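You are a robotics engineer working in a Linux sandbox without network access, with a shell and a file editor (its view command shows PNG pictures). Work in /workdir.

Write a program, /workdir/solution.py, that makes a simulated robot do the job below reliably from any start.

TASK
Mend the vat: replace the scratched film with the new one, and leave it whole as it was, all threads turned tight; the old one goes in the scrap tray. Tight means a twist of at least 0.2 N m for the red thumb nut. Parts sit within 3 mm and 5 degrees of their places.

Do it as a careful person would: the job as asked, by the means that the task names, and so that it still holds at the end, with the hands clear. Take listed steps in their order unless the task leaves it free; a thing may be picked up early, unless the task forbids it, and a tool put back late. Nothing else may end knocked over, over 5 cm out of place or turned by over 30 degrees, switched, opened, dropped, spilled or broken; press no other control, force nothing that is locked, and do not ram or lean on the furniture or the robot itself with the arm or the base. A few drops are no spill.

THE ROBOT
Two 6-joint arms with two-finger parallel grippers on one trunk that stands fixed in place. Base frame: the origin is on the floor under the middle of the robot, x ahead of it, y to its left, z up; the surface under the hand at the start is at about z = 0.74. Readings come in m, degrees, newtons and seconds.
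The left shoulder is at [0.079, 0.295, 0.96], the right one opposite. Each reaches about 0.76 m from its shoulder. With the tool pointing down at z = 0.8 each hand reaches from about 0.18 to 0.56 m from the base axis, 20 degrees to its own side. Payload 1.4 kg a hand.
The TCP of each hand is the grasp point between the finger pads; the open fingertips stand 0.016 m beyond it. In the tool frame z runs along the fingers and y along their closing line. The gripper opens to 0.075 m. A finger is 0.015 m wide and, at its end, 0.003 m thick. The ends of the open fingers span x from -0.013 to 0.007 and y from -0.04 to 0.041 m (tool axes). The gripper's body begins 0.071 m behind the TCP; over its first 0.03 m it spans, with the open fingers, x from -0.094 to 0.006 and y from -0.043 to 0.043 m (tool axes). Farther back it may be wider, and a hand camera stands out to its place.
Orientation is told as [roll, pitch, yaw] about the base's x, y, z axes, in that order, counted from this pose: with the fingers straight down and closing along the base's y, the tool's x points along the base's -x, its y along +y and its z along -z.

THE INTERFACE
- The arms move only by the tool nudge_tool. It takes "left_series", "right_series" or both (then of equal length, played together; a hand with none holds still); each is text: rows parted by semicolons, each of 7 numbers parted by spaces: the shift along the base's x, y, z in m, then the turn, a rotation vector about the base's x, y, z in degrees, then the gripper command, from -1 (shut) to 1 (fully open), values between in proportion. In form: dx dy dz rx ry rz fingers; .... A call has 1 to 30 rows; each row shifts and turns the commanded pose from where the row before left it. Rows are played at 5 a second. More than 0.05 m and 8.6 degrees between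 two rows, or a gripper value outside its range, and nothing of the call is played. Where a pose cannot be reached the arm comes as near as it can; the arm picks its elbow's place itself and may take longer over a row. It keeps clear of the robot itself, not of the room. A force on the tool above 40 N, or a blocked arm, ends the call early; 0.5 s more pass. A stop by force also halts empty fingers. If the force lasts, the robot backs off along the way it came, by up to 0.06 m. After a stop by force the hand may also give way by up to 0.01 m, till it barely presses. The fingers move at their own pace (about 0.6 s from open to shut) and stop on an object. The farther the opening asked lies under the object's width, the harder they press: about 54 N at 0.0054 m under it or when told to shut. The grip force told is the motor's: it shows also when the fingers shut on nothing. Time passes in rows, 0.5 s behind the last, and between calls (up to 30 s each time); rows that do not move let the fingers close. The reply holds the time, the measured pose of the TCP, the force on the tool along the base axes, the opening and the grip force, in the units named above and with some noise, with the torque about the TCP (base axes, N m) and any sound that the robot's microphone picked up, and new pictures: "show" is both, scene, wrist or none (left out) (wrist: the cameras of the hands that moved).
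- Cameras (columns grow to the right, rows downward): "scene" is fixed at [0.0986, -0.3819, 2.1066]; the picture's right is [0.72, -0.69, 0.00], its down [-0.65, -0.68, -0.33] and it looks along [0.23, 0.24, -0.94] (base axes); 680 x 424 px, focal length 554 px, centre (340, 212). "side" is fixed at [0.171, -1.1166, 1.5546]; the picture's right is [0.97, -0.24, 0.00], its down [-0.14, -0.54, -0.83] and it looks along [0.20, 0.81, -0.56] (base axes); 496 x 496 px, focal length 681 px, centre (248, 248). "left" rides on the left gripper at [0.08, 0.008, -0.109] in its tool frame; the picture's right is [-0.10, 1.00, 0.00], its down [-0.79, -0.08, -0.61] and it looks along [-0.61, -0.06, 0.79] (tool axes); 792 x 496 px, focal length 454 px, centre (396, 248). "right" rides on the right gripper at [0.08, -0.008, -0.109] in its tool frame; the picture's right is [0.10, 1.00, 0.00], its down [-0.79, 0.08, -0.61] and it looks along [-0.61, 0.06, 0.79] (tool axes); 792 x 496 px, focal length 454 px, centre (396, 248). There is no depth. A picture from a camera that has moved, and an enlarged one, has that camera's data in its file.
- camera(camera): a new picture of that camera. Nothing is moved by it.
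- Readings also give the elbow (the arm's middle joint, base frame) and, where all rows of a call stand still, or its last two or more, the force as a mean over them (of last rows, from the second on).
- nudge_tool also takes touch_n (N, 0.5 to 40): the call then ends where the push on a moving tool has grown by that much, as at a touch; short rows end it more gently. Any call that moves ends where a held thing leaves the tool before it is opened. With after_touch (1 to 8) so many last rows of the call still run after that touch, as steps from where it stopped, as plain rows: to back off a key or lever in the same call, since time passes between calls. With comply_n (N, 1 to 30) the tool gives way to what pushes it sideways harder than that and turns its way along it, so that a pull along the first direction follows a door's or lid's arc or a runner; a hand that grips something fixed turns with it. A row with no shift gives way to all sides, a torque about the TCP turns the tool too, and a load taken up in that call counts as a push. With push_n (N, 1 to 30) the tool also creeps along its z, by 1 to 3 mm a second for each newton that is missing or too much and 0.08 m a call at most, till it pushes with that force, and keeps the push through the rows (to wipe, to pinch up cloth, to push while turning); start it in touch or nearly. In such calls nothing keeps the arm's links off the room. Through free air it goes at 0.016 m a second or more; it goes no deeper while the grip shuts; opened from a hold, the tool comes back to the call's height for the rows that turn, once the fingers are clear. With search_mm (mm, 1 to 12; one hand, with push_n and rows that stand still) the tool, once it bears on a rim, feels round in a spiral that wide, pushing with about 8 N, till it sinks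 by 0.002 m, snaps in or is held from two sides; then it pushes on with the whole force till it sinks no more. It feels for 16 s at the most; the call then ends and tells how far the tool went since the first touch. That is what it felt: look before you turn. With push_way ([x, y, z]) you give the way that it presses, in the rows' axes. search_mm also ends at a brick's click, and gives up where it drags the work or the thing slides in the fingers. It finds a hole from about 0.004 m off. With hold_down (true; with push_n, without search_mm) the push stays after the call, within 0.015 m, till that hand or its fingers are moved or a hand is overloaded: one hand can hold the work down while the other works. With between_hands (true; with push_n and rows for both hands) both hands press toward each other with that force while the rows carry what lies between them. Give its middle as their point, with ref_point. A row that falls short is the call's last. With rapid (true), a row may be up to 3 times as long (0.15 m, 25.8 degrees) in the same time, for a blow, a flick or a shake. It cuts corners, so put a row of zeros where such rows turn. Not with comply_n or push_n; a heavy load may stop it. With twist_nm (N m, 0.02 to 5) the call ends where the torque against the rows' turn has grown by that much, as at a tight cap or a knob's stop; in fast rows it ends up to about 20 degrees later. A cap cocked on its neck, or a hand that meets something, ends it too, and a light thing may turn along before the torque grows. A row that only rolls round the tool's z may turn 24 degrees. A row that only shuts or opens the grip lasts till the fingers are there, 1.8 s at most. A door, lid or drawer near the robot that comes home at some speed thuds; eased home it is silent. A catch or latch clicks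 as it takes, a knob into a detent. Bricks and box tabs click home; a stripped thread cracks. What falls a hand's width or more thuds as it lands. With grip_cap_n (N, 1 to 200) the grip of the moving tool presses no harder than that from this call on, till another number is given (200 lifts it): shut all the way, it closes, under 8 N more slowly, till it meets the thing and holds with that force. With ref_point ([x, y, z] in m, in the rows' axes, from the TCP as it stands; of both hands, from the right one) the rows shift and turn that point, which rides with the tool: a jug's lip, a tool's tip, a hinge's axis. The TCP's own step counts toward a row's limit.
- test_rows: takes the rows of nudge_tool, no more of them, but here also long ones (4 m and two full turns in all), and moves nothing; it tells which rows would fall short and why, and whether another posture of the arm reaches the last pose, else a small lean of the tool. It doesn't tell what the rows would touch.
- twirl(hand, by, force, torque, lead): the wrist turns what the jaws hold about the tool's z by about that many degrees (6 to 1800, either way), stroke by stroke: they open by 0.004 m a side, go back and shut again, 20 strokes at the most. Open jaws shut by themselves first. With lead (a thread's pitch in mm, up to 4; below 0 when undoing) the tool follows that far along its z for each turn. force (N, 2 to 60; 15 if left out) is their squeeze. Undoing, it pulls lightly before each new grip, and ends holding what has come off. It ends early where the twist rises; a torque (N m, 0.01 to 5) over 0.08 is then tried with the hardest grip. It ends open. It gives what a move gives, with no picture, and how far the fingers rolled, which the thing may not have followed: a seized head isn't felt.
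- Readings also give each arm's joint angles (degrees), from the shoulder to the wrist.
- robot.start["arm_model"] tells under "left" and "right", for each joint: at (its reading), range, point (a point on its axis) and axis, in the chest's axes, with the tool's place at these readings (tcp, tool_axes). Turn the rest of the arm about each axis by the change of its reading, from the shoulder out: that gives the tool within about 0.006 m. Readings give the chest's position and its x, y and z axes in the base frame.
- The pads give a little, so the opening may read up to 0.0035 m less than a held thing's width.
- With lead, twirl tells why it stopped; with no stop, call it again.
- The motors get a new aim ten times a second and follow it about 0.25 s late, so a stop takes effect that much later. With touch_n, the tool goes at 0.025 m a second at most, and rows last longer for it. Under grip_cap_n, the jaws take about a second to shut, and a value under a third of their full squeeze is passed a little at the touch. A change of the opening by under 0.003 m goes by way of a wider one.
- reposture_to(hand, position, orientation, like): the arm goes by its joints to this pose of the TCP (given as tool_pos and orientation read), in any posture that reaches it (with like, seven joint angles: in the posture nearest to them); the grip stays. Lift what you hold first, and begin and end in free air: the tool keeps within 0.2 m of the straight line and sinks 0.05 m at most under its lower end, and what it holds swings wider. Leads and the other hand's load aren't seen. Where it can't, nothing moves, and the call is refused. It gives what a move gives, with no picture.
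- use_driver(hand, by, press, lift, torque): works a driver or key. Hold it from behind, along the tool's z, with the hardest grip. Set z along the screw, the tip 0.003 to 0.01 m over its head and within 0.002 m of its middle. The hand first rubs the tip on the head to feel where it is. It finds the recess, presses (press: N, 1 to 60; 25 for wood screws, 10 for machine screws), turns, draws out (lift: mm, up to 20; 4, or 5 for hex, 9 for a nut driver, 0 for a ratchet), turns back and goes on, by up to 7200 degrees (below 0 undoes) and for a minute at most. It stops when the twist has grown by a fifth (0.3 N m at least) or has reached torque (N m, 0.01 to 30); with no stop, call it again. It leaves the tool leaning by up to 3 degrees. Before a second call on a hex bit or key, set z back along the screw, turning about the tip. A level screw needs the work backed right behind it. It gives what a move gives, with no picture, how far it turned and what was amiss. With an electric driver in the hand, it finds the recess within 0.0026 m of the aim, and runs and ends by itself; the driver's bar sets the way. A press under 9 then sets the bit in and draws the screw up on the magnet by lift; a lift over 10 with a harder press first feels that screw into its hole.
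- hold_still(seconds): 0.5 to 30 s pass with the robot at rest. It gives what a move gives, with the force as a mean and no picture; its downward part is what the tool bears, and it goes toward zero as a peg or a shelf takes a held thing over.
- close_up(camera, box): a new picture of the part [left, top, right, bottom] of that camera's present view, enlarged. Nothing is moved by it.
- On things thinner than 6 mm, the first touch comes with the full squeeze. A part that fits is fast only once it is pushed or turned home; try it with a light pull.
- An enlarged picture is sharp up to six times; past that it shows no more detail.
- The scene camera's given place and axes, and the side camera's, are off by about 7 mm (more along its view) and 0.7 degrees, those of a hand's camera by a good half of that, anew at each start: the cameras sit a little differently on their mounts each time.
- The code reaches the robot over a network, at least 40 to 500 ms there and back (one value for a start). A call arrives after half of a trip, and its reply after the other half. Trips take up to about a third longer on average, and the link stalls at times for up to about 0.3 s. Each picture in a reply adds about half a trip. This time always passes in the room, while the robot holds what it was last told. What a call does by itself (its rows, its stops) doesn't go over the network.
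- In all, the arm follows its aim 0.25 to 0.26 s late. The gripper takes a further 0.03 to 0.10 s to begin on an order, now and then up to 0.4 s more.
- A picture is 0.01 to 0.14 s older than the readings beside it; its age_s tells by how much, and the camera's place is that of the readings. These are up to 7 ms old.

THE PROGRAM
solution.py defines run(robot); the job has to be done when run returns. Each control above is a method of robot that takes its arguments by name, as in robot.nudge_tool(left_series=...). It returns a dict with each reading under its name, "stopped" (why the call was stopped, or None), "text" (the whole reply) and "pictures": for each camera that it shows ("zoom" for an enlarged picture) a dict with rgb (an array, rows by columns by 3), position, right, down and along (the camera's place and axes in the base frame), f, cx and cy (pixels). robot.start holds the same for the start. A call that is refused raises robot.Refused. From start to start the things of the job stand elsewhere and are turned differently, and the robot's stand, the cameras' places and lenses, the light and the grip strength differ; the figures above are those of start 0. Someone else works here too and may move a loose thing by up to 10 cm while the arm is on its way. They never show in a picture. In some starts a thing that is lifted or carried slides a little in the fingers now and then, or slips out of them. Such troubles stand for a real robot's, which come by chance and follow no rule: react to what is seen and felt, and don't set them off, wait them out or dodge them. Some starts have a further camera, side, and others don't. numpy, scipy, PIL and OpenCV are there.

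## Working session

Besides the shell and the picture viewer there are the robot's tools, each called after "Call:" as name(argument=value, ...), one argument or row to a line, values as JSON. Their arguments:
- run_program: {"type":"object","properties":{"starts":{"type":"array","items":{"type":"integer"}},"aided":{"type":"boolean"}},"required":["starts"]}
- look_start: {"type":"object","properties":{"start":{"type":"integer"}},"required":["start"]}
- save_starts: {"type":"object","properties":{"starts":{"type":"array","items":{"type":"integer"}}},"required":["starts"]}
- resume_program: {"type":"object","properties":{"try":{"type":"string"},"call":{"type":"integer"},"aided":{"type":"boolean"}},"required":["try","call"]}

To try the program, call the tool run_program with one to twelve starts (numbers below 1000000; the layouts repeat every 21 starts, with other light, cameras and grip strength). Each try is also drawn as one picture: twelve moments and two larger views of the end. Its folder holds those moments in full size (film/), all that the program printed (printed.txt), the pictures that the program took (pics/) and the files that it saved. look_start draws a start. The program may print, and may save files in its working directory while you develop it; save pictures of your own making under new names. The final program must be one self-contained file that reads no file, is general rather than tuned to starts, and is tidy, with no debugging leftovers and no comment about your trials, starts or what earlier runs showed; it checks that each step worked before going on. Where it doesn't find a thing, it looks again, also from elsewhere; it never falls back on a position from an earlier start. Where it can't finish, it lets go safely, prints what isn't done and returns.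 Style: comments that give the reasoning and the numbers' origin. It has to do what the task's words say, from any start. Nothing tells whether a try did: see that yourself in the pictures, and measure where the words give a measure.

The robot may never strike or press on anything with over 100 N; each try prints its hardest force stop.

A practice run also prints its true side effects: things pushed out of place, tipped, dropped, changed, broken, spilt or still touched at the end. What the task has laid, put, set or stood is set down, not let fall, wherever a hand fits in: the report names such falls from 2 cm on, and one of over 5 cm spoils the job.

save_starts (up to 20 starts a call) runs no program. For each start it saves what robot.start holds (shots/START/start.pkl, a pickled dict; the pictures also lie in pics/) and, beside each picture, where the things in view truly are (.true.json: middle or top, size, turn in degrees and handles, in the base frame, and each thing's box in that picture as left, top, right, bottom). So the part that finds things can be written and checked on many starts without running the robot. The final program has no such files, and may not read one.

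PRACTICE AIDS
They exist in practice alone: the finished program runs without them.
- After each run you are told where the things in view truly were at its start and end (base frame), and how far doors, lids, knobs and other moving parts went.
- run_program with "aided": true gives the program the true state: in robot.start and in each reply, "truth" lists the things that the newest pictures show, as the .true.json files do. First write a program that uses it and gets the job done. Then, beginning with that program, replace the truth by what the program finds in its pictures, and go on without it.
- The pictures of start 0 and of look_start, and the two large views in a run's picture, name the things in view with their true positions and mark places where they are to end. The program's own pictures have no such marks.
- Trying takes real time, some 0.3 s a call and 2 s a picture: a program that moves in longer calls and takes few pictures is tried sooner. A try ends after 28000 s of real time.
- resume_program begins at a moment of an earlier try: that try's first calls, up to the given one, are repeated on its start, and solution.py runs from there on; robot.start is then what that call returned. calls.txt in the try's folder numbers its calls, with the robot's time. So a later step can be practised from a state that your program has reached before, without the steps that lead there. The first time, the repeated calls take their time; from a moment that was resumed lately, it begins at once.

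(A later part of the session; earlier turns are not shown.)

```bash
cd /workdir && sed -n 1,300p src/g_job.py
```

```text
# ----------------------------------------------------------------------------
# The job
# ----------------------------------------------------------------------------

TIGHT = 0.5  # N m as read: the 0.2 asked for, and room for the rub on the wall and in the wrist
SWINGS = ((-100, 100), (-90, 90), (-100, 60), (-60, 100), (-60, 60), (-100, 20), (-20, 100), (-35, 35))
EASING = np.cumsum([0.5] + [1] * 7 + [0.5]) / 8  # a stroke in nine rows, gentle at both ends

# A hole finds its stud from about 1.5 mm off. Sight is good to 1 mm across the vat, but only to
# 3 mm along it, where the camera looks aslant. The arm is too soft to rub a thing round on
# the studs, so after two misses it is set down beside the aim.
PECKS = [shift(x * MM, y * MM) for x, y in ((0, 0), (0, 0), (2, 0), (-2, 0), (0, 1.5), (0, -1.5), (3.5, 0), (-3.5, 0),
                                            (2, 2), (-2, -2), (2, -2), (-2, 2))]


class Turner:
    """An arm that turns a nut on its stud in strokes. Its yaws count from the arm's bearing."""

    def __init__(self, arm, seat):
        self.arm = arm
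        self.centre(seat)
        for self.low, self.high in SWINGS:
            # Tried a little towards the other hand, to have something to spare.
            sweep = [shift(y=-8 * MM * arm.outward) @ self.at(yaw, 0) for yaw in np.linspace(self.low, self.high, 11)]
            if arm.gets_through(*sweep) and arm.can_follow(arm.route(sweep[0], 30) + sweep):
                self.stroke = (self.high - self.low) / 360  # in turns
                return
        raise Trouble(f"the {arm.side} hand has no room to turn the nut")

    def centre(self, seat):
        self.seat = lying(*seat[:2, 3], self.arm.bearing(seat), seat[2, 3])

    def nut_at(self, yaw, turns):
        """The nut's pose when it is undone by so many turns."""
        return self.seat @ shift(z=turns * PITCH) @ turn(z=yaw)

    def at(self, yaw, turns):
        return self.nut_at(yaw, np.clip(turns, 0, THREAD + 0.5)) @ NUT_GRIP

    def sweep(self, end, turns, rise=0.0):
        start = wrapped(yaw_of(self.arm.goal @ DOWN) - yaw_of(self.seat))
        return [self.at(start + (end - start) * share, turns + rise * share) for share in EASING]

    def regrip(self, yaw, turns, anchor=False, force=200):
        """Open, swing back round the nut and take it anew."""
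        arm = self.arm
        arm.follow([arm.goal] * 2 + self.sweep(yaw, turns), [2 * NUT_RADIUS + 10 * MM] * 11, rapid=True)
        state(arm, 'open')
        if anchor:
            arm.anchor()
        arm.set_grip(0, grip_cap_n=force)
        if arm.opening < 1.5 * NUT_RADIUS:
            raise Trouble("the nut is not between the fingers")

    def tighten(self):
        """Turn on in small steps with the full grip. Tells whether the twist came up to tight."""
        arm, twists = self.arm, []
        yaw = (self.low + self.high) / 2 + 30
        self.regrip(yaw, 0)
        for _ in range(15):
            yaw -= 2 if arm.twist > TIGHT / 2 else 4  # against a stop, each degree adds 0.13 N m
            arm.follow([self.at(yaw, 0)])
            state(arm, 'tighten')
            twists.append(arm.twist)
            # Weak fingers slip round the nut a little under that twist.
            if arm.twist > TIGHT or sum(twist > 0.75 * TIGHT for twist in twists) > 4:
                return True
        return False


class Job:
    """The steps of mending the vat. Each can be begun again after a mishap."""

    def __init__(self, robot):
        self.arms = [Arm(robot, "left"), Arm(robot, "right")]
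        self.bench = Bench(self.arms)
        self.eyes = Eyes(robot, self.bench)
        self.home = None       # where the vat stood
        self.workplace = None  # where it is worked on
        self.lost = set()      # what has to be sought before going on

    def steps(self):
        left, right = self.arms
        return [("find the things", self.find_things),
                ("bring the vat in reach of both hands", self.bring_vat_in_reach),
                ("measure the left arm", self.eyes.calibrate, left, True),
                ("measure the right arm", self.eyes.calibrate, right, True),
                ("find room for the wall", self.reserve_room),
                ("take off the left nut", self.take_nut_off, left),
                ("take off the right nut", self.take_nut_off, right),
                ("take off the wall", self.put_aside, "wall"),
                ("take off the sealing ring", self.put_aside, "ring"),
                ("put the old film in the tray", self.scrap_old_film),
                ("put on the new film", self.put_on, "new film"),
                ("put on the sealing ring", self.put_on, "ring"),
                ("put on the wall", self.put_on, "wall"),
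                ("start the left nut", self.start_nut, left),
                ("start the right nut", self.start_nut, right),
                # One tight nut alone would lever up the wall's other end.
                ("run the left nut down", self.screw_down, left, False),
                ("screw the right nut tight", self.screw_down, right, True),
                ("screw the left nut tight", self.screw_down, left, True),
                ("put the vat back", self.put_vat_back),
                ("check the result", self.check_result)]

    def run(self):
        steps = self.steps()
        for number, (title, *step) in enumerate(steps):
            checkpoint(self, number, title)
            if not self.persist(title, *step):
                with contextlib.suppress(Trouble):
                    self.let_go()
                print("Not done:", "; ".join(title for title, *_ in steps[number:]))
                return
        print("The vat is mended.")

    def persist(self, title, step, *arguments):
        for attempt in range(8):
            try:
                if attempt:
                    self.let_go()
                    self.look_round()
                step(*arguments)
                return True
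            except Trouble as trouble:
                print(f"Could not {title} this time: {trouble}.")
                log('TROUBLE', title, trouble)
                if isinstance(trouble, Lost):
                    self.lost.add(trouble.name)
        return False

    # --- Getting back to a known state

    def let_go(self):
        """Set down what is carried, and take both hands away."""
        for arm in sorted(self.arms, key=lambda arm: arm.held is not None):
            if arm.held and arm.opening < SHAPES[arm.held].width / 2:
                self.lost.add(self.bench.company(arm.held)[0])
            elif arm.held:
                self.lay_down(arm)
            if arm.grip == 0:
                self.release(arm)
        withdraw(*self.arms)

    def look_round(self):
        bench = self.bench
        for name in sorted(self.lost):
            if name != "base":
                bench.take_off(name)
            self.eyes.seek_by_hand(name)
            self.lost.remove(name)
            if bench.is_next_on_stack(name):
                bench.put_on(name)
        self.eyes.survey(*(name for name, place in bench.places.items()
                           if name not in bench.stack[1:] and bench.room(name, [place])[0] > 0))
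        if self.workplace is not None and apart(bench.places["base"], self.workplace) > 0.015 and bench.vat_handle:
            self.bring_vat_in_reach()

    # --- Taking and putting

    def other(self, arm):
        return self.arms[arm is self.arms[0]]

    def take(self, arm, name, grip, width=None):
        """Look at a thing from just over the grip, go down and shut the fingers on it."""
        width, bench, places = width or SHAPES[name].width, self.bench, self.bench.places
        arm.travel(backed_off(places[name] @ grip, 0.05), width + PLAY)
        if self.eyes.see(arm.look(), name) > 0.01:
            if not bench.allows(arm, [places[name] @ grip], width + PLAY, bench.points(bench.company(name))):
                raise Trouble(f"the {name} has moved, and needs another grip")
            arm.move(backed_off(places[name] @ grip, 0.05))
            self.eyes.see(arm.look(), name)
        goal = places[name] @ grip
        arm.move(backed_off(goal, 0.022))
        arm.settle(goal, 0.8 * MM)
        before = arm.place
        arm.set_grip(0, grip_cap_n=200)
        state(arm, 'took ' + name)
        if abs(arm.opening - width) > 4 * MM:
            raise Trouble(f"the fingers missed the {name}")
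        # Shutting centres the thing between the fingers.
        return shift(y=-(inverse(before) @ goal)[1, 3]) @ inverse(before) @ places[name]

    def pick_up(self, arm, name, grip):
        arm.load = self.take(arm, name, grip)
        arm.held = name

    def move_load(self, arm, *places, stride=0.02):
        """Move the carried thing through these poses of its own."""
        arm.burden = sum(WEIGHTS[part] for part in self.bench.company(arm.held))
        try:
            arm.move(*(place @ inverse(arm.load) for place in places), stride=stride)
        finally:
            self.bench.note(arm.held, arm.place @ arm.load)
        state(arm, 'moved ' + arm.held)
        if arm.opening < SHAPES[arm.held].width / 2:
            raise Trouble(f"the {arm.held} slipped from the fingers")

    def carry(self, arm, target):
        """Lift the carried thing, and bring it over a target."""
        rise, across = self.bench.way(arm.held, arm.goal @ arm.load, target)
        self.move_load(arm, *rise, stride=8 * MM)
        self.move_load(arm, *across)

    def set_down(self, arm, target):
        """Lower the carried thing till it rests, and let go. The soft arm takes up the last 2 mm."""
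        name = arm.held
        self.move_load(arm, shift(z=8 * MM) @ target, shift(z=-2 * MM) @ target, stride=6 * MM)
        short = self.bench.places[name][2, 3] - target[2, 3]
        if short > 2 * MM:  # stretched far out, the arm is held up by its friction
            self.move_load(arm, shift(z=-2 * MM - min(short, 6 * MM)) @ target, stride=3 * MM)
        if self.bench.places[name][2, 3] > target[2, 3] + 6 * MM:
            raise Trouble(f"something lies under the {name}")
        self.release(arm)
        if tilt_of(target) > 5:
            raise Lost(name)
        self.bench.note(name, levelled(target, target[2, 3]))
        self.eyes.see(arm.look(), name)

    def release(self, arm):
        """Let the thing bear its own weight, open the fingers, and lift them clear."""
        if arm.burden:
            arm.burden = 0.0
            arm.send([arm.wanted])
        arm.held = None
        arm.set_grip(arm.opening + PLAY)
        arm.trim = np.zeros(6)
        arm.move(backed_off(arm.place, np.clip(TRAVEL_HEIGHT - arm.place[2, 3], 0.02, 0.05)), stride=0.012)

    def lay_down(self, arm, user=None):
        """Put the carried thing on a free spot of the table close by, handy for the arm that uses it next."""
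        self.other(arm).withdraw()
        bench, name, start, user = self.bench, arm.held, arm.place @ arm.load, user or arm
        points, grip = bench.points(bench.company(name)), inverse(arm.load)
        spots = bench.free_spots(name, yaw_of(start) + np.array(turns_of(name, 30, 30)),
                                 lambda spot: apart(spot, start) + 2 * max(0, abs(user.distance(spot) - 0.35) - 0.05))
        if name in NUTS:
            attitude = pose((tool_at((0, 0, 0), 0, righting_lean(arm.load)) @ arm.load)[:3, :3])
            spots = [lying(*spot[:2, 3], arm.bearing(spot) + swing, TABLE - lowest(name, attitude)) @ attitude
                     for spot in spots[:300] for swing in (0, 60, -60)]
        elif name in bench.stack:
            spots = [spot @ SEATS[name] for spot in spots]
        for spot in spots[:900]:
            # It may land a little aside, and the hand has to get at it again.
            around = [shift(x, y) @ spot @ grip for x, y in circle(0.012, 0, 6)]
            if bench.allows(arm, around, SHAPES[name].width + PLAY, points):
                rise, across = bench.way(name, start, spot)
                path = [place @ grip for place in (rise[-1], *across[::-2][::-1])]
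                if not bench.crosses_clutter(name, across[1:]) and arm.can_follow(path + around):
                    self.carry(arm, spot)
                    self.set_down(arm, spot)
                    return
        self.lower_blindly(arm)

    def lower_blindly(self, arm):
        """For want of a free spot, rest the carried thing on whatever is under it."""
        name = arm.held
        while arm.place[2, 3] < arm.goal[2, 3] + 5 * MM:
            self.move_load(arm, shift(z=-6 * MM) @ arm.goal @ arm.load)
        self.release(arm)
        raise Lost(self.bench.company(name)[0])

    def fetch(self, name, targets):
        """Bring a frame over the best of some targets, by way of the table if no one grip suits both ends."""
        bench = self.bench
        for _ in range(3):
            withdraw(*self.arms)
            with bench.apart_from_stack(name):
                arm, grip, target = self.first_leg(name, targets)
            self.pick_up(arm, name, grip)
            bench.take_off(name)
            self.carry(arm, target)
            if any(target is wanted for wanted in targets):
                return arm, target
            self.eyes.see_load(arm)
            self.set_down(arm, target)
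        raise Trouble(f"the {name} gets no nearer to its place")

    def first_leg(self, name, targets):
        """A plan that takes a frame to a target, or to a spot from where another one does."""
        bench, start = self.bench, self.bench.places[name]
        for firm in (True, False):
            plan = bench.plan(name, targets, firm)
            if plan:
                return plan
            for spot in bench.free_spots(name, yaw_of(start) + np.array(turns_of(name, 60, 20)),
                                         lambda spot: apart(spot, start) + apart(spot, targets[0]))[:450:3]:
                with bench.supposing(name, spot):
                    onward = bench.plan(name, targets, firm)
                plan = onward and bench.plan(name, [spot], False)
                if plan:
                    return plan
        raise Trouble(f"no grip takes the {name} to its place")

    # --- The vat as a whole

    def find_things(self):
        withdraw(*self.arms)
        pictures = [self.eyes.first, self.eyes.overview()]
        self.bench.chart(pictures)
```

```bash
cd /workdir && sed -n 300,600p src/g_job.py
```

```text
        self.bench.chart(pictures)
        self.eyes.survey("base", "tray", "new film")
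        self.bench.chart(pictures)  # these three no longer count as clutter
        self.home = levelled(self.bench.places["base"])
        nearer, farther = sorted(self.arms, key=lambda arm: arm.distance(self.home))
        self.eyes.calibrate(nearer, False)
        farther.errors[FOOT] = nearer.errors[FOOT]  # mostly the scene camera's error, so the same for both

    def workable(self, place):
        """Whether with the vat here each hand can turn its nut, and hold the vat for the other."""
        points = self.bench.points(self.bench.stack)
        for arm in self.arms:
            seat = place @ SEATS[arm.side + " nut"]
            nut = lying(*seat[:2, 3], arm.bearing(seat), seat[2, 3]) @ shift(0.01)
            for path in ([place @ SEATS["wall"] @ tab_grip(arm)], [nut @ turn(z=yaw) @ NUT_GRIP for yaw in (-90, 0, 90)]):
                if not self.bench.allows(arm, path, 2 * TAB_HALF + PLAY, points):
                    return False
        return True

    def films_can_be_swapped(self, place):
        """Whether with the vat here, even a little further off, one grip takes each film all the way."""
        bench = self.bench
        with bench.supposing("base", shift(0.01, 0.01) @ place), bench.apart_from_stack(*bench.stack[1:]):
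            bench.places = {name: bench.places[name] for name in ("base", "old film", "new film", "tray")}
            return (bench.plan("old film", bench.tray_spots(), False)
                    and bench.plan("new film", [bench.seat("new film")], True))

    def bring_vat_in_reach(self):
        """Move the vat to where both hands work on it with ease, unless it stands flat at such a place."""
        bench = self.bench
        start = bench.places["base"]

        def strain(place):
            stretches = [arm.distance(place @ SEATS[arm.side + " nut"]) for arm in self.arms]
            return sum(abs(stretch - 0.41) for stretch in stretches) + abs(yaw_of(place) + 90) / 500

        if tilt_of(start) > 1 or not self.workable(start) or not self.films_can_be_swapped(start):
            spots = bench.free_spots("base", range(-120, -29, 10), lambda spot: strain(spot) + 0.4 * apart(spot, start))
            spots = list(itertools.islice(filter(self.workable, spots), 60))
            moves = (self.move_vat([spot], firm) for choosy, firm in ((True, True), (False, True), (False, False))
                     for spot in spots if not choosy or self.films_can_be_swapped(spot))
            if not any(moves) and not self.workable(start):
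                raise Trouble("there is no place where both hands reach the vat")
        self.workplace = bench.places["base"]

    def move_vat(self, spots, firm):
        """Carry the vat to the best of some spots. Tells whether there was a way."""
        name = self.bench.vat_handle
        plan = self.bench.plan(name, [spot @ SEATS[name] for spot in spots], firm,
                               [arm for arm in self.arms if arm.measured])
        if plan:
            arm, grip, target = plan
            log('move vat', arm.side, target[:2, 3] * 1000, yaw_of(target))
            self.other(arm).withdraw()
            self.pick_up(arm, name, grip)
            self.carry(arm, target)
            self.set_down(arm, target)
        return plan is not None

    def put_vat_back(self):
        """Back to where it stood, or as near to that as leaves it clear of other things."""
        spots = [shift(x, y) @ self.home for x in (0, -0.015, 0.015) for y in (0, -0.015, 0.015)]
        place, self.workplace = self.bench.places["base"], None
        if apart(place, self.home) > 0.01 or abs(wrapped(yaw_of(place) - yaw_of(self.home))) > 5:
            withdraw(*self.arms)
            if not self.move_vat([spot for spot, room in zip(spots, self.bench.room("base", spots)) if room > 0], False):
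                raise Trouble("the vat's place is taken")

    def check_result(self):
        self.eyes.survey("base", "tray", "old film")
        self.scrap_old_film()
        withdraw(*self.arms)

    # --- The frames

    def spots_aside(self, name):
        """Poses on the table where a frame could wait, the best first. Far down the list they are thinned out."""
        bench, start = self.bench, self.bench.places[name]
        with bench.apart_from_stack(name):
            spots = bench.free_spots(name, yaw_of(start) + np.array(turns_of(name, 75, 15)), lambda spot: (
                apart(spot, start) + abs(wrapped(yaw_of(spot) - yaw_of(start))) / 600
                + min(abs(arm.distance(spot) - 0.4) for arm in self.arms)))
        return spots[:120:4] + spots[120:1200:30]

    def reserve_room(self):
        """Choose the wall's spot now, so that no nut is laid there."""
        with self.bench.apart_from_stack("wall"):
            plan = self.bench.plan("wall", self.spots_aside("wall"), True)
        self.bench.reserved = plan and plan[2]

    def put_aside(self, name):
        """Lift a frame off the studs and lay it on the table; if room is short, the ring goes on the wall."""
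        bench = self.bench
        if bench.lies_apart(name, 0):
            return
        spots, bench.reserved = self.spots_aside(name), None
        if name == "ring":
            spots.append(levelled(bench.places["wall"], TABLE + WALL))
        arm, spot = self.fetch(name, spots)
        picture = self.eyes.see_load(arm)
        if spot[2, 3] > TABLE + PLATE:
            self.eyes.see(picture, "wall")
            spot = bench.places["wall"] @ shift(z=WALL)
        self.set_down(arm, spot)

    def old_film_is_in_tray(self):
        inside = inverse(self.bench.places["tray"]) @ self.bench.places["old film"]
        return tilt_of(inside) < 3 and (abs(apply(inside, footprint("old film"))[:, :2]) < TRAY_HALF).all()

    def scrap_old_film(self):
        if self.old_film_is_in_tray():
            return
        self.eyes.survey("tray")
        with contextlib.suppress(Lost):  # the scene camera alone errs by up to 10 mm, which just does
            self.eyes.glance("tray")
        arm, spot = self.fetch("old film", self.bench.tray_spots())
        self.eyes.see_load(arm)
        self.set_down(arm, spot)
        if not self.old_film_is_in_tray():
            raise Trouble("the old film does not lie flat in the tray")

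    def put_on(self, name):
        """Thread a frame onto both studs and lower it to its seat."""
        bench = self.bench
        if name in bench.stack:
            picture = self.eyes.glance("base")
        else:
            arm, _ = self.fetch(name, [bench.seat(name)])
            if not any(self.thread_on(arm, peck) for peck in PECKS):
                raise Trouble(f"the {name} does not go onto the studs")
            bench.put_on(name)
            self.release(arm)
            picture = arm.look()
            self.eyes.see(picture, "base")
        self.eyes.see_part(picture, name, bench.seat(name), slack_of(1, 0.5, 0.2, 0.5))

    def thread_on(self, arm, peck):
        """Try once to lower the carried frame along the studs. Tells whether it got to its seat."""
        name = arm.held
        self.eyes.see(self.eyes.see_load(arm), "base")
        seat = self.bench.seat(name)
        drop = STUD_TOP - SEATS[name][2, 3] - (WALL - WALL_TAB if name == "wall" else 0.0)
        self.touch_down(arm, seat @ peck @ shift(z=drop), 8 * MM)
        for level in (drop - 8 * MM, max(drop - 0.02, 0), -2 * MM):
            # From here on the studs guide the frame, and the arm stays where they hold it.
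            self.move_load(arm, slid(shift(z=level) @ seat, arm.place @ arm.load), stride=5 * MM)
            holes = apply(inverse(seat) @ arm.place @ arm.load, [(STUD_X, 0, 0), (-STUD_X, 0, 0)])
            log('   holes', round(level * 1000), (holes - [(STUD_X, 0, 0), (-STUD_X, 0, 0)]) * 1000)
            if holes[:, 2].max() > max(level, 0) + 5 * MM:
                self.move_load(arm, slid(shift(z=drop + CLEARANCE) @ seat, arm.place @ arm.load), stride=5 * MM)
                return False
        return True

    def touch_down(self, arm, resting, depth):
        """Aim the carried thing just over the studs' ends and go slowly down. Each mm that it
        falls short presses with about 0.3 N."""
        arm.settle(shift(z=4 * MM) @ resting @ inverse(arm.load), 0.6 * MM)
        self.move_load(arm, shift(z=-depth) @ resting, stride=2 * MM)

    # --- The nuts

    def hold_vat(self, arm):
        """Hold the vat by a tab: it is so light that it would turn along with a nut."""
        self.other(arm).withdraw()
        self.take(arm, "wall", tab_grip(arm), 2 * TAB_HALF)

    def grip_seated_nut(self, arm, nut):
        """Look at a nut on its stud, and bring the open fingers round it."""
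        turner = Turner(arm, self.bench.seat(nut))
        arm.travel(shift(z=0.03) @ turner.at(0, 0), 2 * NUT_RADIUS + 10 * MM)
        picture = arm.look()
        self.eyes.see(picture, "base")
        place = self.eyes.see_part(picture, nut, self.bench.places[nut], slack_of(1, 0.2, 0.1, 0.1))
        turner.centre(slid(self.bench.seat(nut), place))
        arm.settle(turner.at(0, self.bench.undone[nut]), 1.5 * MM)
        return turner

    def comes_off(self, arm, pull):
        """Whether the held nut follows the hand up. Each mm that it doesn't pulls with about 0.4 N."""
        before, goal = arm.place[2, 3], arm.goal
        arm.move(raised(goal, before + pull), stride=2.5 * MM)
        state(arm, 'pull %.1f' % ((arm.place[2, 3] - before) * 1000))
        if arm.place[2, 3] > before + pull / 2:
            return True
        arm.move(raised(goal, before), stride=4 * MM)
        return False

    def take_nut_off(self, arm):
        nut = arm.side + " nut"
        if nut in self.bench.stack:
            self.unscrew(arm, nut)
        self.make_handy(arm, nut)

    def unscrew(self, arm, nut):
        holder = self.other(arm)
        self.hold_vat(holder)
        turner = self.grip_seated_nut(arm, nut)
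        for number in range(int(1.6 * THREAD / turner.stroke)):
            turner.regrip(turner.low, self.bench.undone[nut], anchor=number % 3 == 2)
            arm.follow(turner.sweep(turner.high, self.bench.undone[nut], turner.stroke), rapid=True)
            self.bench.undone[nut] += turner.stroke
            state(arm, 'undone %.2f' % self.bench.undone[nut])
            # Near the thread's end the fingers may open only on a nut that is still fast.
            if self.bench.undone[nut] > THREAD - 0.6 and self.comes_off(arm, 12 * MM):
                break
        else:
            raise Trouble(f"the {nut} does not come off")
        self.bench.take_off(nut)
        arm.held, arm.load = nut, inverse(NUT_GRIP)
        self.move_load(arm, *(shift(z=0.02) @ turner.nut_at(yaw, 0) for yaw in (turner.high, 0)))
        self.release(holder)
        self.eyes.see_load(arm)
        self.lay_down(arm)

    def nut_grip(self, arm, nut, leans):
        """A grip on a loose nut that is clear of its neighbours, or None."""
        place, points = self.bench.places[nut], self.bench.points([nut])
        self.other(arm).withdraw()
        return next((grip for grip in nut_grips(arm, place, leans)
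                     if self.bench.allows(arm, [place @ grip], 2 * NUT_RADIUS + PLAY, points)
                     and arm.can_follow(arm.route(shift(-6 * MM) @ place @ grip, 30))), None)

    def make_handy(self, user, nut):
        """See to it that a loose nut stands upright where its arm can take it for turning. Gives that grip."""
        for _ in range(4):
            grip = self.nut_grip(user, nut, [NUT_LEAN]) if self.bench.lies_apart(nut, 0) else None
            if grip is not None:
                return grip
            for arm in (user, self.other(user)):
                grip = self.nut_grip(arm, nut, [NUT_LEAN, 25, 37, 0])
                if grip is not None:
                    self.pick_up(arm, nut, grip)
                    self.lay_down(arm, user)
                    break
            else:
                break
        raise Trouble(f"neither hand gets at the {nut}")

    def start_nut(self, arm):
        """Set a nut on its stud and turn it till the thread has caught."""
        bench, nut = self.bench, arm.side + " nut"
        if nut in bench.stack:
            return
        grip = self.make_handy(arm, nut)
        turner = Turner(arm, bench.seat(nut))
        self.pick_up(arm, nut, grip)
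        resting = (STUD_TOP - SEATS[nut][2, 3]) / PITCH  # on the stud's end, in turns
        # A nut is the same all round, so its yaw may as well be the hand's.
        arm.load = arm.load @ turn(z=-yaw_of(NUT_GRIP @ arm.load))
        self.carry(arm, turner.nut_at(0, 0))
        for peck in PECKS:
            self.move_load(arm, *(shift(z=0.01) @ turner.nut_at(yaw, resting) for yaw in (0, turner.high)))
            self.eyes.see(self.eyes.see_load(arm), "base")
            turner.centre(peck @ bench.seat(nut))
            self.touch_down(arm, turner.nut_at(turner.high, resting), 7 * MM)
            log('   nut at', ((arm.place @ arm.load)[:3, 3] - turner.seat[:3, 3]) * 1000)
            self.move_load(arm, *(turner.nut_at(yaw, THREAD - 4) for yaw in np.linspace(turner.high, turner.low, 30)))
            if not self.comes_off(arm, 8 * MM):  # more would lift the vat
                bench.undone[nut] = THREAD - turner.stroke
                bench.put_on(nut)
                self.release(arm)
                return
            self.move_load(arm, shift(z=0.01) @ turner.nut_at(turner.low, resting))
        raise Trouble(f"the {nut} does not catch")

    def screw_down(self, arm, tight):
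        """Turn a nut tight, or down to about a turn over the wall. The light grip slips sooner than it strips the thread."""
        holder, nut = self.other(arm), arm.side + " nut"
        self.start_nut(arm)
        self.hold_vat(holder)
        turner = self.grip_seated_nut(arm, nut)
        for number in range(int(2.5 * THREAD / turner.stroke)):
            if not tight and self.bench.undone[nut] < 1.3:
                break
            turner.regrip(turner.high, self.bench.undone[nut], anchor=number % 3 == 2, force=25)
            ran = arm.follow(turner.sweep(turner.low, self.bench.undone[nut], -turner.stroke), rapid=True, twist_nm=0.22)
            self.bench.undone[nut] -= turner.stroke * ran
            state(arm, 'undone %.2f' % self.bench.undone[nut])
            if (not ran or self.bench.undone[nut] < -0.5) and turner.tighten():
                self.bench.undone[nut] = 0.0
                break
        else:
            raise Trouble(f"the {nut} does not go down")
        self.release(arm)
        picture = arm.look()
        self.eyes.see(picture, "base")
        place = self.eyes.see_part(picture, nut, self.bench.seat(nut), slack_of(0.5, 3, 0.1, 0.1))
        if place[2, 3] > self.bench.seat(nut)[2, 3] + (2 if tight else 4) * MM:
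            self.bench.undone[nut] = (place[2, 3] - self.bench.seat(nut)[2, 3]) / PITCH
            raise Trouble(f"the {nut} is short of the wall")
        self.release(holder)


def run(robot):
    Job(robot).run()
```

```bash
cd /workdir && cat src/f_eyes.py
```

```text
# ----------------------------------------------------------------------------
# Looking: the scene camera tells roughly where things are, the hand cameras exactly.
# ----------------------------------------------------------------------------

FOUND = 0.45     # a right pose has 0.5 to 0.85 of its edges in the picture, a wrong one about 0.3
EXPECTED = 0.27  # less will do just where a thing was thought: if it is gone, 0.2 at most show there
FAR_REACHES = (24, 15, 9, 5, 3, 2, 2)

# In a partial view, height and tilt trade off against position. So a thing that is known to
# lie flat is held to that firmly: all points of an edge err alike, and would outvote it.
FLAT = slack_of(10, 0.15, 0.04, 4)
ANY_WAY = slack_of(15, 20, 12, 10)

# Views of the vat for measuring an arm: fingertips short of it and over the table, swing, lean.
VIEWS = ((0.09, 0.145, 0, 20), (0.05, 0.10, 65, 5), (0.09, 0.11, 0, 30), (0.05, 0.10, -65, 5))


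def best_of(fits):
    return max(fits, key=lambda fit: fit.merit)


def tumbles(name):
    """The ways in which a thing may have come to rest after a fall, over a spot of the table."""
    if name in NUTS:
        ways = [turn(), turn(x=180), *(turn(z=yaw) @ turn(y=90) for yaw in range(0, 360, 30))]
        return [shift(z=NUT_RADIUS) @ way @ shift(z=-NUT_HEIGHT / 2) for way in ways]
    return [shift()] + [shift(z=0.03) @ turn(roll, pitch) for roll in (0, 15, -15, 30, -30) for pitch in (0, 13, -13)]


class Eyes:
    """Keeps the bench up to date from pictures."""

    def __init__(self, robot, bench):
        self.robot, self.bench = robot, bench
        self.first = Picture(robot.start["pictures"]["scene"])

    # --- By the scene camera

    def overview(self):
        return Picture(self.robot.camera(camera="scene")["pictures"]["scene"])

    def survey(self, *names):
        """With the arms out of the way, check where these things are, and seek those that are gone."""
        for name in names:
            withdraw(*self.bench.arms)
            if name in self.bench.places and self.confirm(name, self.bench.places[name]):
                continue
            if not any(self.confirm(name, place) for place in self.candidates(name)):
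                self.seek_by_hand(name)

    def confirm(self, name, place):
        """Whether an enlarged scene picture shows a thing at about this pose."""
        reach = SHAPES[name].half + 0.03
        pixels = self.first.pixels(apply(place, box_corners((*-reach, 0), (*reach, 0.06))))
        box = np.clip([pixels.min(0), pixels.max(0)], 0, self.first.size).astype(int)
        if (box[1] - box[0]).min() < 16:
            return False
        picture = Picture(self.robot.close_up(camera="scene", box=box.ravel().tolist())["pictures"]["zoom"])
        # The camera's distance is told only roughly, so the fit may slide along the view, and is then put back.
        slack = slack_of(15, 3 if name in NUTS else 15, 0.7, 5)
        fit = best_of(find(picture, *self.bench.scene(name, place), slack, 0.02, [yaw], keep=1)
                      for yaw in turns_of(name, 4, 4))
        middle = fit.place[:3, 3] + (0, 0, SHAPES[name].height)
        fit.place[:3, 3] += picture.on_level(picture.pixels(middle), place[2, 3] + SHAPES[name].height) - middle
        log('   dz', round((middle[2] - place[2, 3] - SHAPES[name].height) * 1000))
        log('confirm', self.robot.n, name, round(fit.merit, 2), fit.count, fit.place[:3, 3] * 1000, round(yaw_of(fit.place), 1), round(tilt_of(fit.place), 1))
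        if fit.merit > FOUND:
            self.bench.note(name, slid(place, fit.place))
        return fit.merit > FOUND

    def candidates(self, name):
        """The three likeliest poses of a thing that lies flat anywhere on the table."""
        picture, places = self.overview(), self.bench.places
        yaw = yaw_of(places.get(name, places.get("base", turn(z=-90))))
        scene, group = self.without_twin(name, lying(0.45, 0.05, yaw))
        fits = [refine(picture, moved(scene, group, place), group, slack_of(15, 0.1, 0.1, 8), (7, 4, 2, 2))
                for place in search(picture, scene, group, 0.45, turns_of(name, 90), 10)]
        found = [levelled(fit.place) for fit in sorted(fits, key=lambda fit: -fit.merit)]
        return [place for i, place in enumerate(found) if all(apart(place, better) > 0.015 for better in found[:i])][:3]

    def without_twin(self, name, place):
        """A scene for seeking a thing, in which what could be taken for it is masked out."""
        company = self.bench.company(name)
        with self.bench.supposing(name, place):
            twins = [other for other in self.bench.places if other not in company
                     and (other.split()[-1] == name.split()[-1] or (name in NUTS and other == "tray"))]
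            return [(SHAPES[part], self.bench.places[part]) for part in company + twins], list(range(len(company)))

    # --- By the hands' cameras

    def look_at(self, arm, place, short, height, swing, lean):
        """A picture of a place from about this view, as far as reach and clutter allow."""
        for share, nearer in itertools.product((1, 0.5), (0, 0.02, -0.02, 0.04, -0.04, 0.07, -0.07, 0.1, 0.15, 0.2)):
            spot = (lying(*place[:2, 3], arm.bearing(place)) @ shift(-nearer) @ turn(z=share * swing)
                    @ tool_at((-short, 0, height), 0, lean))
            if (self.bench.allows(arm, [spot], OPEN, np.zeros((0, 3)))
                    and arm.can_follow(arm.route(shift(-8 * MM) @ spot, 25))):
                arm.travel(spot, OPEN)
                return arm.look()
        raise Trouble(f"the {arm.side} hand gets no view of {place[:2, 3].round(2)}")

    def glance(self, name):
        """Measure a thing with the nearer hand's camera. Gives the picture."""
        place = self.bench.places[name]
        arm, other = sorted(self.bench.arms, key=lambda arm: arm.distance(place))
        other.withdraw()
        picture = self.look_at(arm, place, 0.12, 0.16, 0, 10)
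        self.see(picture, name)
        return picture

    def seek_by_hand(self, name):
        """Look for a thing where it was last, where the scene camera suggests, and then all over the table."""
        last = self.bench.places.get(name)
        spots = self.candidates(name)
        if last is not None:
            spots = [spot for spot in spots[:1] if apart(spot, last) < 0.1] + [levelled(last)] + spots
        spots += [lying(x, y, yaw_of(spots[0])) for x in (0.3, 0.45, 0.6) for y in (0.4, 0.2, 0, -0.2, -0.4)]
        for spot in spots:
            arm, other = sorted(self.bench.arms, key=lambda arm: abs(arm.distance(spot) - 0.4))
            other.withdraw()
            with contextlib.suppress(Trouble):
                self.bench.note(name, self.inspect(arm, name, spot))
                return
        raise Trouble(f"the {name} is nowhere to be seen")

    def inspect(self, arm, name, spot):
        """Find a thing that lies any way up near a spot: roughly from high up, then from two sides."""
        def tumbled(picture, around, distance, most):
            fits = [find(picture, *self.without_twin(name, levelled(around) @ way), ANY_WAY, distance,
                         turns_of(name, most), keep=2) for way in tumbles(name)]
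            return sorted((fit for fit in fits if -0.02 < lowest(name, fit.place) - TABLE < 0.08),
                          key=lambda fit: -fit.merit * min(1, fit.count / 150))

        rough = tumbled(self.look_at(arm, spot, 0.04, 0.19, 0, 5), spot, 0.12, 60)
        log('rough', self.robot.n, name, [(round(f.merit, 2), f.count, (f.place[:3, 3] * 1000).round(), round(tilt_of(f.place))) for f in rough[:1]])
        if not rough or rough[0].merit < EXPECTED:
            raise Lost(name)
        pictures = [self.look_at(arm, rough[0].place, 0.03, 0.1 if name in NUTS else 0.15, swing, 8) for swing in (35, -35)]
        pairs = [(fit, refine(second, *self.bench.scene(name, fit.place), 4 * fit.spread + slack_of(1, 1, 0.3, 0.3)))
                 for first, second in (pictures, pictures[::-1]) for fit in tumbled(first, rough[0].place, 0.04, 10)[:5]]
        fit = best_of([Fit(spot)] + [Fit(then.place, (fit.support + then.support) / 2, (fit.count + then.count) / 2)
                                     for fit, then in pairs])
        log('inspect', self.robot.n, name, round(fit.merit, 2), fit.count, fit.place[:3, 3] * 1000, round(yaw_of(fit.place)), round(tilt_of(fit.place)))
        snap(pictures[1], *self.bench.scene(name, fit.place), fit.place, self.robot.n, 'inspect ' + name)
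        if fit.merit < FOUND:
            raise Lost(name)
        if tilt_of(fit.place) > (12 if name in NUTS else 1.5):
            return fit.place
        return levelled(fit.place, None if fit.place[2, 3] < TABLE + 3 * MM else fit.place[2, 3])

    def see(self, picture, name):
        """Measure a thing in a hand camera's picture. Tells how far it was from where it was thought."""
        name = self.bench.company(name)[0]
        place = self.bench.places[name]
        flat = tilt_of(place) < 0.1
        scene, group = self.bench.scene(name, place)
        slack = FLAT if flat else slack_of(5, 1, 0.5, 3)
        fit = best_of([refine(picture, scene, group, slack, FAR_REACHES[1:]), find(picture, scene, group, slack, 0.025, keep=2)])
        if fit.merit < FOUND:  # glare, or perhaps the arm errs by more than usual here
            loose = refine(picture, moved(scene, group, fit.place), group, slack_of(5, 3, 0.7, 2), FAR_REACHES[1:])
            log('   loose', round(fit.merit, 2), round(loose.merit, 2), difference(loose.place, fit.place) * U6)
            fit = loose if loose.merit > fit.merit + 0.15 else fit
        log('see', self.robot.n, name, round(fit.merit, 2), fit.count, difference(fit.place, place) * U6)
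        snap(picture, scene, group, fit.place, self.robot.n, name)
        if fit.merit < (EXPECTED if apart(fit.place, place) < 8 * MM else FOUND):
            raise Lost(name)
        self.bench.note(name, slid(place, fit.place) if flat else fit.place)
        return apart(fit.place, place)

    def see_part(self, picture, name, place, slack):
        """Measure one part of the stack by itself."""
        with self.bench.apart_from_stack(name):
            scene, group = self.bench.scene(name, place)
        fit = best_of(refine(picture, scene, group, slack, FAR_REACHES[first:]) for first in (0, 3))
        log('part', self.robot.n, name, round(fit.merit, 2), fit.count, as_step(inverse(place) @ fit.place) * U6)
        snap(picture, scene, group, fit.place, self.robot.n, name + ' part')
        if fit.merit < EXPECTED:
            raise Lost(name)
        return fit.place

    def see_load(self, arm):
        """Measure how the carried thing sits in the fingers, as it may have slid. Gives the picture."""
        picture = arm.look()

        def fitted(load, slack, reaches):
            return refine(picture, *self.bench.scene(arm.held, arm.place @ load), slack, reaches)

        slack = slack_of(2, 0.5, 0.2, 0.1) if arm.held in NUTS else slack_of(3, 1, 2, 1.5)
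        kept = best_of(fitted(arm.load, slack, FAR_REACHES[first:]) for first in (1, 3))
        slipped = best_of(fitted(shift(along) @ turn(y=swing) @ arm.load, slack_of(4, 3, 5, 1.5), FAR_REACHES)
                          for along in (0, 7 * MM, -7 * MM) for swing in (0, 7, -7, 16, -16))
        fit = slipped if slipped.merit > max(FOUND, kept.merit + 0.1) else kept
        log('load', self.robot.n, arm.held, round(kept.merit, 2), round(slipped.merit, 2), fit.count, as_step(inverse(arm.place @ arm.load) @ fit.place) * U6)
        snap(picture, *self.bench.scene(arm.held, arm.place @ arm.load), fit.place, self.robot.n, arm.held + ' load')
        if fit.merit > EXPECTED:
            arm.load = inverse(arm.place) @ fit.place
        self.bench.note(arm.held, arm.place @ arm.load)
        return picture

    def calibrate(self, arm, level):
        """Fit an arm's errors so that the vat stays put in views from several sides, and lies
        where the scene camera has it. Level says that it is known to stand flat on the table."""
        self.survey("base")
        vat, views = levelled(self.bench.places["base"]), []
        for view in VIEWS:
            picture = self.look_at(arm, vat, *view)
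            arm.measure_mount(picture)
            # At first the arm may err by centimetres in height and by degrees in tilt.
            doubts = [] if views else [shift(z=0.02), shift(z=-0.02), turn(x=6), turn(x=-6), turn(y=6), turn(y=-6)]
            fit = best_of(find(picture, *self.bench.scene("base", vat @ doubt), slack_of(20, 20, 6, 6), 0.07, (-6, 0, 6))
                          for doubt in (shift(), *doubts))
            log('view', self.robot.n, round(fit.merit, 2), fit.count, difference(fit.place, vat) * U6)
            snap(picture, *self.bench.scene("base", vat), fit.place, self.robot.n, 'view')
            if fit.merit < FOUND:
                raise Trouble("the vat is not where it was")
            views.append((arm.angles, inverse(picture.place) @ fit.place))
            misfit = arm.fit_errors([(angles, arm.mount @ seen) for angles, seen in views], vat,
                                    scatter(1, 0.2, 0.1, 0.4) if level else scatter(1, 4, 3, 0.4))
        seen = arm.place @ arm.mount @ views[-1][1]
        log('calib', arm.side, round(misfit, 1), 'tilt', round(tilt_of(seen), 1), arm.errors[:12] / DEG, arm.errors[12:18] * U6, arm.errors[18:] * 1000)
        self.survey("base")
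        if misfit > 3 or apart(self.bench.places["base"], vat) > 5 * MM:
            raise Trouble("the vat moved while it was being measured")
        # With one end up on a frame the vat would tilt by 2.4 degrees at least.
        self.bench.note("base", levelled(seen) if tilt_of(seen) < 1.5 else seen)
```

```bash
cd /workdir && cat src/d_arm.py
```

```text
# ----------------------------------------------------------------------------
# The arms. The readings come from the motors, and the real hand lies some degrees
# off them, so each arm has a model of its own errors, fitted to pictures.
# ----------------------------------------------------------------------------

class Trouble(Exception):
    """A step did not work out."""


class Lost(Trouble):
    """A thing is not where it was thought, and may lie any way up."""

    def __init__(self, name):
        super().__init__(f"the {name} is not where it should be")
        self.name = name


DOWN = pose(np.diag([-1.0, 1.0, -1.0]))  # the tool with its fingers straight down
JOINTS = [0, 1, 3, 4, 5, 6]              # the third of the seven told joints never moves
WRIST = shift(-0.0445, 0, -0.166)        # where the last two axes cross, in the tool frame
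OPEN = 75 * MM
TRAVEL_HEIGHT = TABLE + 0.115            # the fingertips pass 25 mm over the whole vat

# A moving joint trails its aim by this much, held back by its friction.
FRICTION_LAG = np.array([0.18, 0.45, 0.4, 0.25, 0.25, 0.25]) * DEG
STIFFNESS = np.array([80, 80, 80, 10, 10, 10])  # N m a radian, from how the joints yield to a load

# Plans keep this far from the joints' ends, which leaves room for corrections by sight.
SPARE = np.array([4, 4, 10, 3, 3, 4]) * DEG

# An arm's errors, their usual values and their scatter: six joint offsets, six sags per
# metre of lever, a step of the arm's foot, and a shift of the fingers on the wrist.
OFFSETS, SAGS, FOOT, FINGERS = slice(0, 6), slice(6, 12), slice(12, 18), slice(18, 21)
USUAL_ERRORS = np.r_[np.zeros(6), np.array([0, -1.1, 1.6, -8.8, -4, 0]) * DEG, np.zeros(9)]
ERROR_SCATTER = np.r_[np.array([0.01, 1, 1.5, 3, 3, 3, 0.01, 0.5, 1, 2, 3, 0.01]) * DEG,
                      scatter(20, 4, 0.5, 1.2), np.array([1, 0.5, 1]) * MM]


def tool_at(point, yaw, lean=0.0):
    """The tool with its fingertips at a point, leaning so that they point along the yaw."""
    return shift(*point) @ turn(z=yaw) @ turn(y=-lean) @ DOWN @ shift(z=-TIP)


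class Linkage:
    """The geometry of one arm."""

    def __init__(self, start, side):
        model = start["arm_model"][side]
        chest = from_axes(*start["chest axes"], start["chest position"])
        self.rest = np.array(model["at"])[JOINTS] * DEG
        self.limits = np.array(model["range"])[JOINTS].T * DEG + np.array([[3], [-3]]) * DEG
        self.limits[0, 2] = 18 * DEG  # a straighter elbow makes small moves coarse
        self.points = apply(chest, np.array(model["point"])[JOINTS])
        self.axes = np.array(model["axis"])[JOINTS] @ chest[:3, :3].T
        self.axes /= norm(self.axes, axis=1, keepdims=True)
        self.tool = chest @ from_axes(*model["tool_axes"], model["tcp"])
        self.foot = self.points[0]
        self.errors, self.measured = USUAL_ERRORS.copy(), False

    def as_read(self, angles):
        """The tool's pose as the robot reckons it, and its change with each joint."""
        turned, moved_by = np.eye(3), np.zeros(3)
        axes, points = np.empty((6, 3)), np.empty((6, 3))
        for joint, (axis, point) in enumerate(zip(self.axes, self.points)):
            axes[joint], points[joint] = turned @ axis, turned @ point + moved_by
            turned = turned @ cv2.Rodrigues(axis * (angles[joint] - self.rest[joint]))[0]
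            moved_by = points[joint] - turned @ point
        tool = pose(turned, moved_by) @ self.tool
        return tool, np.vstack([np.cross(axes, tool[:3, 3] - points).T, axes.T])

    def levers(self, angles, point):
        """The lever on each joint of a weight at a point of the tool."""
        tool, rates = self.as_read(angles)
        x, y, _ = tool[:3, :3] @ point
        return rates[2] + rates[3] * y - rates[4] * x

    def actual(self, angles, errors=None):
        """The tool's true pose at these readings, and its change with each joint."""
        errors = self.errors if errors is None else errors
        levers = self.levers(angles, (-0.0445, 0, -0.13))  # the gripper's middle, on the roll axis
        tool, rates = self.as_read(angles + errors[OFFSETS] + errors[SAGS] * levers)
        return stepped(errors[FOOT]) @ tool @ shift(*errors[FINGERS]), rates

    def fit_errors(self, views, place, slack):
        """Fit the errors to views (joint angles, pose in the tool frame) of a thing that stands
        within some slack of a pose. Gives the mean misfit, in units of a view's usual scatter."""
        count = len(USUAL_ERRORS)

        def misfits(values):
            errors, truly = USUAL_ERRORS + values[:count] * ERROR_SCATTER, place @ stepped(values[count:] * slack)
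            misses = [difference(self.actual(angles, errors)[0] @ seen, truly) for angles, seen in views]
            return np.r_[values, (misses / scatter(0.6, 0.25, 0.1, 0.15)).ravel()]

        values = np.zeros(count + 6)
        for _ in range(4):
            here = misfits(values)
            slopes = np.array([misfits(values + step) - here for step in 0.2 * np.eye(len(values))]).T / 0.2
            values -= np.linalg.lstsq(slopes, here, rcond=None)[0]
        self.errors, self.measured = USUAL_ERRORS + values[:count] * ERROR_SCATTER, True
        return norm(misfits(values)) / np.sqrt(6 * len(views))

    def solve(self, goal, angles, model=None):
        """The joint angles that bring the tool to a pose, or None."""
        scale = np.repeat([1, 0.2], 3)
        for _ in range(25):
            tool, rates = (model or self.actual)(angles)
            miss, rates = difference(goal, tool) * scale, rates * scale[:, None]
            if norm(miss) < 0.02 * MM:
                return angles
            step = np.linalg.solve(rates.T @ rates + 1e-5 * np.eye(6), rates.T @ miss)
            angles = angles + step * min(1, 0.4 / abs(step).max())
            if model is None:
                angles = np.clip(angles, *self.limits)
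        return None

    def postures(self, path, angles, spare=0.0):
        """The joint angles along a path, or None where they come within spare of a limit."""
        found = []
        for goal in path:
            angles = self.solve(goal, angles)
            if angles is None or (angles - spare < self.limits[0]).any() or (angles + spare > self.limits[1]).any():
                return None
            found.append(angles)
        return found

    def gets_through(self, *path):
        """Whether the arm can come down to a path, follow it, and go up again."""
        ends = [raised(place, TRAVEL_HEIGHT) for place in (path[0], path[-1])]
        return self.postures([ends[0], *path, ends[1]], self.rest, SPARE) is not None

    def bearing(self, place):
        return np.arctan2(place[1, 3] - self.foot[1], place[0, 3] - self.foot[0]) / DEG

    def distance(self, place):
        return norm(place[:2, 3] - self.foot[:2])


class Arm(Linkage):
    """One arm, moved by true poses of its tool."""

    def __init__(self, robot, side):
        super().__init__(robot.start, side)
        self.robot, self.side = robot, side
        self.outward = 1 if side == "left" else -1
        self.angles = self.rest
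        self.note(robot.start)
        self.grip = OPEN     # the opening asked for
        self.held = None     # the name of the thing that is being carried
        self.load = shift()  # its pose in the tool frame
        self.burden = 0.0    # how much of its weight the arm bears
        self.start_afresh()
        picture = Picture(robot.start["pictures"][side])
        self.mount, self.mount_merit = inverse(self.tool) @ picture.place, 0.0
        self.told_mount = self.mount
        self.measure_mount(picture)

    def start_afresh(self):
        """Go on from where the arm stands, as the robot does after a stop."""
        self.aim = self.as_read(self.angles)[0]  # the robot's commanded pose, which the rows shift
        self.wanted = np.clip(self.angles, self.limits[0] + DEG, self.limits[1] - DEG)  # the last row's posture
        self.trim = np.zeros(6)                  # what the joints have shown to need on top of that

    def measure_mount(self, picture):
        """Find the camera's pose on the hand from where it sees the open fingers. They hardly
        show against something dark, so the clearest of all pictures counts."""
        picture.place = self.told_mount
        fit = refine(picture, [(hand_shape(self.opening), shift())], [0], slack_of(6, 6, 0.4, 0.4),
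                     (40, 25, 15, 8, 4, 2, 2))
        if fit.merit > self.mount_merit:
            self.mount, self.mount_merit = inverse(fit.place) @ self.told_mount, fit.merit
            log('mount', self.side, round(fit.merit, 2), as_step(inverse(fit.place)) * U6)
        picture.place = self.place @ self.mount

    def note(self, reply):
        side = self.side
        axes = Rotation.from_euler("xyz", reply[side + "_orientation"], degrees=True).as_matrix()
        told = np.array(reply[side + "_joint angles"])[JOINTS] * DEG
        # The pose is told more finely than the joint angles are.
        finer = self.solve(pose(axes, reply[side + "_tool_pos"]) @ DOWN, told, self.as_read)
        self.angles = told if finer is None else finer
        self.opening = reply[side + "_opening"]
        self.twist = reply[side + "_ft_torque"][2]
        return reply

    @property
    def place(self):
        return self.actual(self.angles)[0]

    @property
    def goal(self):
        return self.actual(self.wanted)[0]

    def look(self):
        self.note(self.robot.hold_still(seconds=0.5))
        picture = Picture(self.robot.camera(camera=self.side)["pictures"][self.side])
        picture.place = self.place @ self.mount
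        return picture

    def rows(self, aims, grips):
        steps = [difference(*pair) for pair in zip(aims, [self.aim, *aims])]
        fingers = [1 if grip >= OPEN else grip / 0.038 - 1 for grip in grips]  # 38 mm to a unit
        return [" ".join(f"{value:.6f}" for value in (*step[:3], *step[3:] / DEG, finger))
                for step, finger in zip(steps, fingers)]

    def send(self, postures, grips=None, **options):
        """Play joint postures, one to a row. Tells whether they ran without a stop on twist."""
        aims, openings = [self.aim], []
        longest = np.array([0.049, 8.5]) * (3 if options.get("rapid") else 1)
        for posture, self.grip in zip(postures, grips or [self.grip] * len(postures)):
            bearing = self.burden * self.levers(posture, self.load[:3, 3]) / STIFFNESS
            part = line(aims[-1], self.as_read(posture + self.trim + bearing)[0], *longest)
            aims, openings = aims + part, openings + [self.grip] * len(part)
        rows, self.aim = self.rows(aims[1:], openings), aims[-1]
        for first in range(0, len(rows), 30):
            series = {self.side + "_series": ";".join(rows[first:first + 30])}
            reply = self.note(self.robot.nudge_tool(**series, **options))
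            why = reply["stopped"] or next((key for key in reply if "out of reach" in key), None)
            if why:
                self.start_afresh()
                if not reply["stopped"]:
                    self.anchor()
                if "torque grew" not in why:
                    raise Trouble(why)
                return False
        return True

    def anchor(self):
        """Give the commanded pose outright, since over many rows it drifts from their sum."""
        orientation = Rotation.from_matrix((self.aim @ DOWN)[:3, :3]).as_euler("xyz", degrees=True)
        with contextlib.suppress(self.robot.Refused):
            self.note(self.robot.reposture_to(
                hand=self.side, position=self.aim[:3, 3].tolist(), orientation=orientation.tolist(),
                like=np.insert(self.angles / DEG, 2, 0).tolist()))

    def follow(self, path, grips=None, **options):
        """Go along poses, one to a row, each joint led by as much as it will trail."""
        postures = self.postures(path, self.wanted, -1e-6)
        if postures is None:
            raise Trouble(f"the {self.side} arm cannot reach {path[-1][:3, 3].round(3)}")
        motion = np.diff([self.wanted, *postures], axis=0)
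        led = list(postures + FRICTION_LAG * np.clip(motion / (0.1 * DEG), -1, 1))
        self.wanted = postures[-1]
        return self.send(led + [led[-1], self.wanted], grips and grips + grips[-1:] * 2, **options)

    def move(self, *goals, stride=0.03):
        self.follow(lines(self.goal, goals, stride))

    def route(self, goal, swing, drawn_in=1.0):
        """The way to a pose: up, across by the joints, and down. By choice the arm swings round
        drawn in as far as at the nearer end, since something tall may stand further out."""
        up = raised(self.goal, TRAVEL_HEIGHT)
        first, last = self.solve(up, self.wanted), self.solve(raised(goal, TRAVEL_HEIGHT), self.rest)
        if first is None:  # stretched to the full, the arm has to draw back as it rises
            first = self.solve(shift(*0.05 * (self.foot - up[:3, 3])) @ up, self.wanted)
        if first is None or last is None:
            raise Trouble(f"the {self.side} arm has no way to {goal[:3, 3].round(3)}")
        inner, outer = (first, last) if self.distance(up @ WRIST) < self.distance(goal @ WRIST) else (last, first)
        swinging = (outer + drawn_in * (inner - outer))[1:]
        postures = [first]
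        for end in (np.r_[first[0], swinging], np.r_[last[0], swinging], last):
            count = int(np.ceil(abs(end - postures[-1]).max() / (swing * DEG) - 1e-6))
            postures += list(np.linspace(postures[-1], end, count + 1)[1:])
        return [raised(self.actual(angles)[0], TRAVEL_HEIGHT) for angles in postures] + [goal]

    def travel(self, goal, opening):
        """Take the empty hand to a pose, clear of the robot's body. It opens only once it is over the things."""
        drawn_in = next((share for share in (1, 0.5, 0) if self.can_follow(self.route(goal, 20, share))), 1)
        up, *onward = self.route(goal, 6, drawn_in)
        rise, rest = line(self.goal, up, 0.02), lines(up, onward, 0.045, 8)
        self.follow(rise + rest, [self.grip] * len(rise) + [opening] * len(rest))

    def withdraw(self):
        """Go aside, out of the scene camera's view of the work and of the other arm's way."""
        aside = tool_at((0.26, 0.5 * self.outward, 0.955), 45 * self.outward)
        if apart(self.goal, aside) > 0.05:
            self.travel(aside, OPEN)
            self.anchor()

    def can_follow(self, path):
        """Whether the arm gets along a path without meeting the robot itself."""
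        postures = self.postures(path, self.wanted)
        if postures is None:
            return False
        rows = self.rows([self.as_read(angles)[0] for angles in postures], [self.grip] * len(path))
        reply = self.robot.test_rows(**{self.side + "_series": ";".join(rows)})
        return self.side + " hand would fall short" not in reply

    def settle(self, goal, within):
        """Move in free air, then lean on the joints till the readings agree with the goal.
        They stick and slip by up to a millimetre, so this takes a few tries."""
        self.move(goal, stride=6 * MM)
        urge = np.zeros(6)
        for attempt in range(10):
            miss = difference(goal, self.place) * (1, 1, 0.6, 0.03, 0.03, 0.1)
            if norm(miss) < within * (1 + attempt / 8) or norm(miss) > 0.008:
                break
            # What goes beyond the friction is the load's pull, and stays for later moves.
            urge = urge + self.wanted - self.angles
            lasting = urge - np.clip(urge, -FRICTION_LAG, FRICTION_LAG)
            self.trim, urge = np.clip(self.trim + lasting, -1.5 * DEG, 1.5 * DEG), urge - lasting
            self.send([self.wanted + urge])
        log('   settle', attempt, difference(self.place, goal) * U6, 'trim', self.trim / DEG)
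        if not self.held or norm(miss) > 2 * within:  # no load's pull, then, but something it leans on
            self.trim = np.zeros(6)
        if norm(miss) > 3 * MM:
            raise Trouble(f"something is in the way of the {self.side} hand")

    def set_grip(self, opening, **options):
        self.grip = opening
        self.send([self.wanted] * 3, **options)


def withdraw(first, second):
    """Take both arms aside. The first may have to wait for the second."""
    with contextlib.suppress(Trouble):
        first.withdraw()
    second.withdraw()
    first.withdraw()
```

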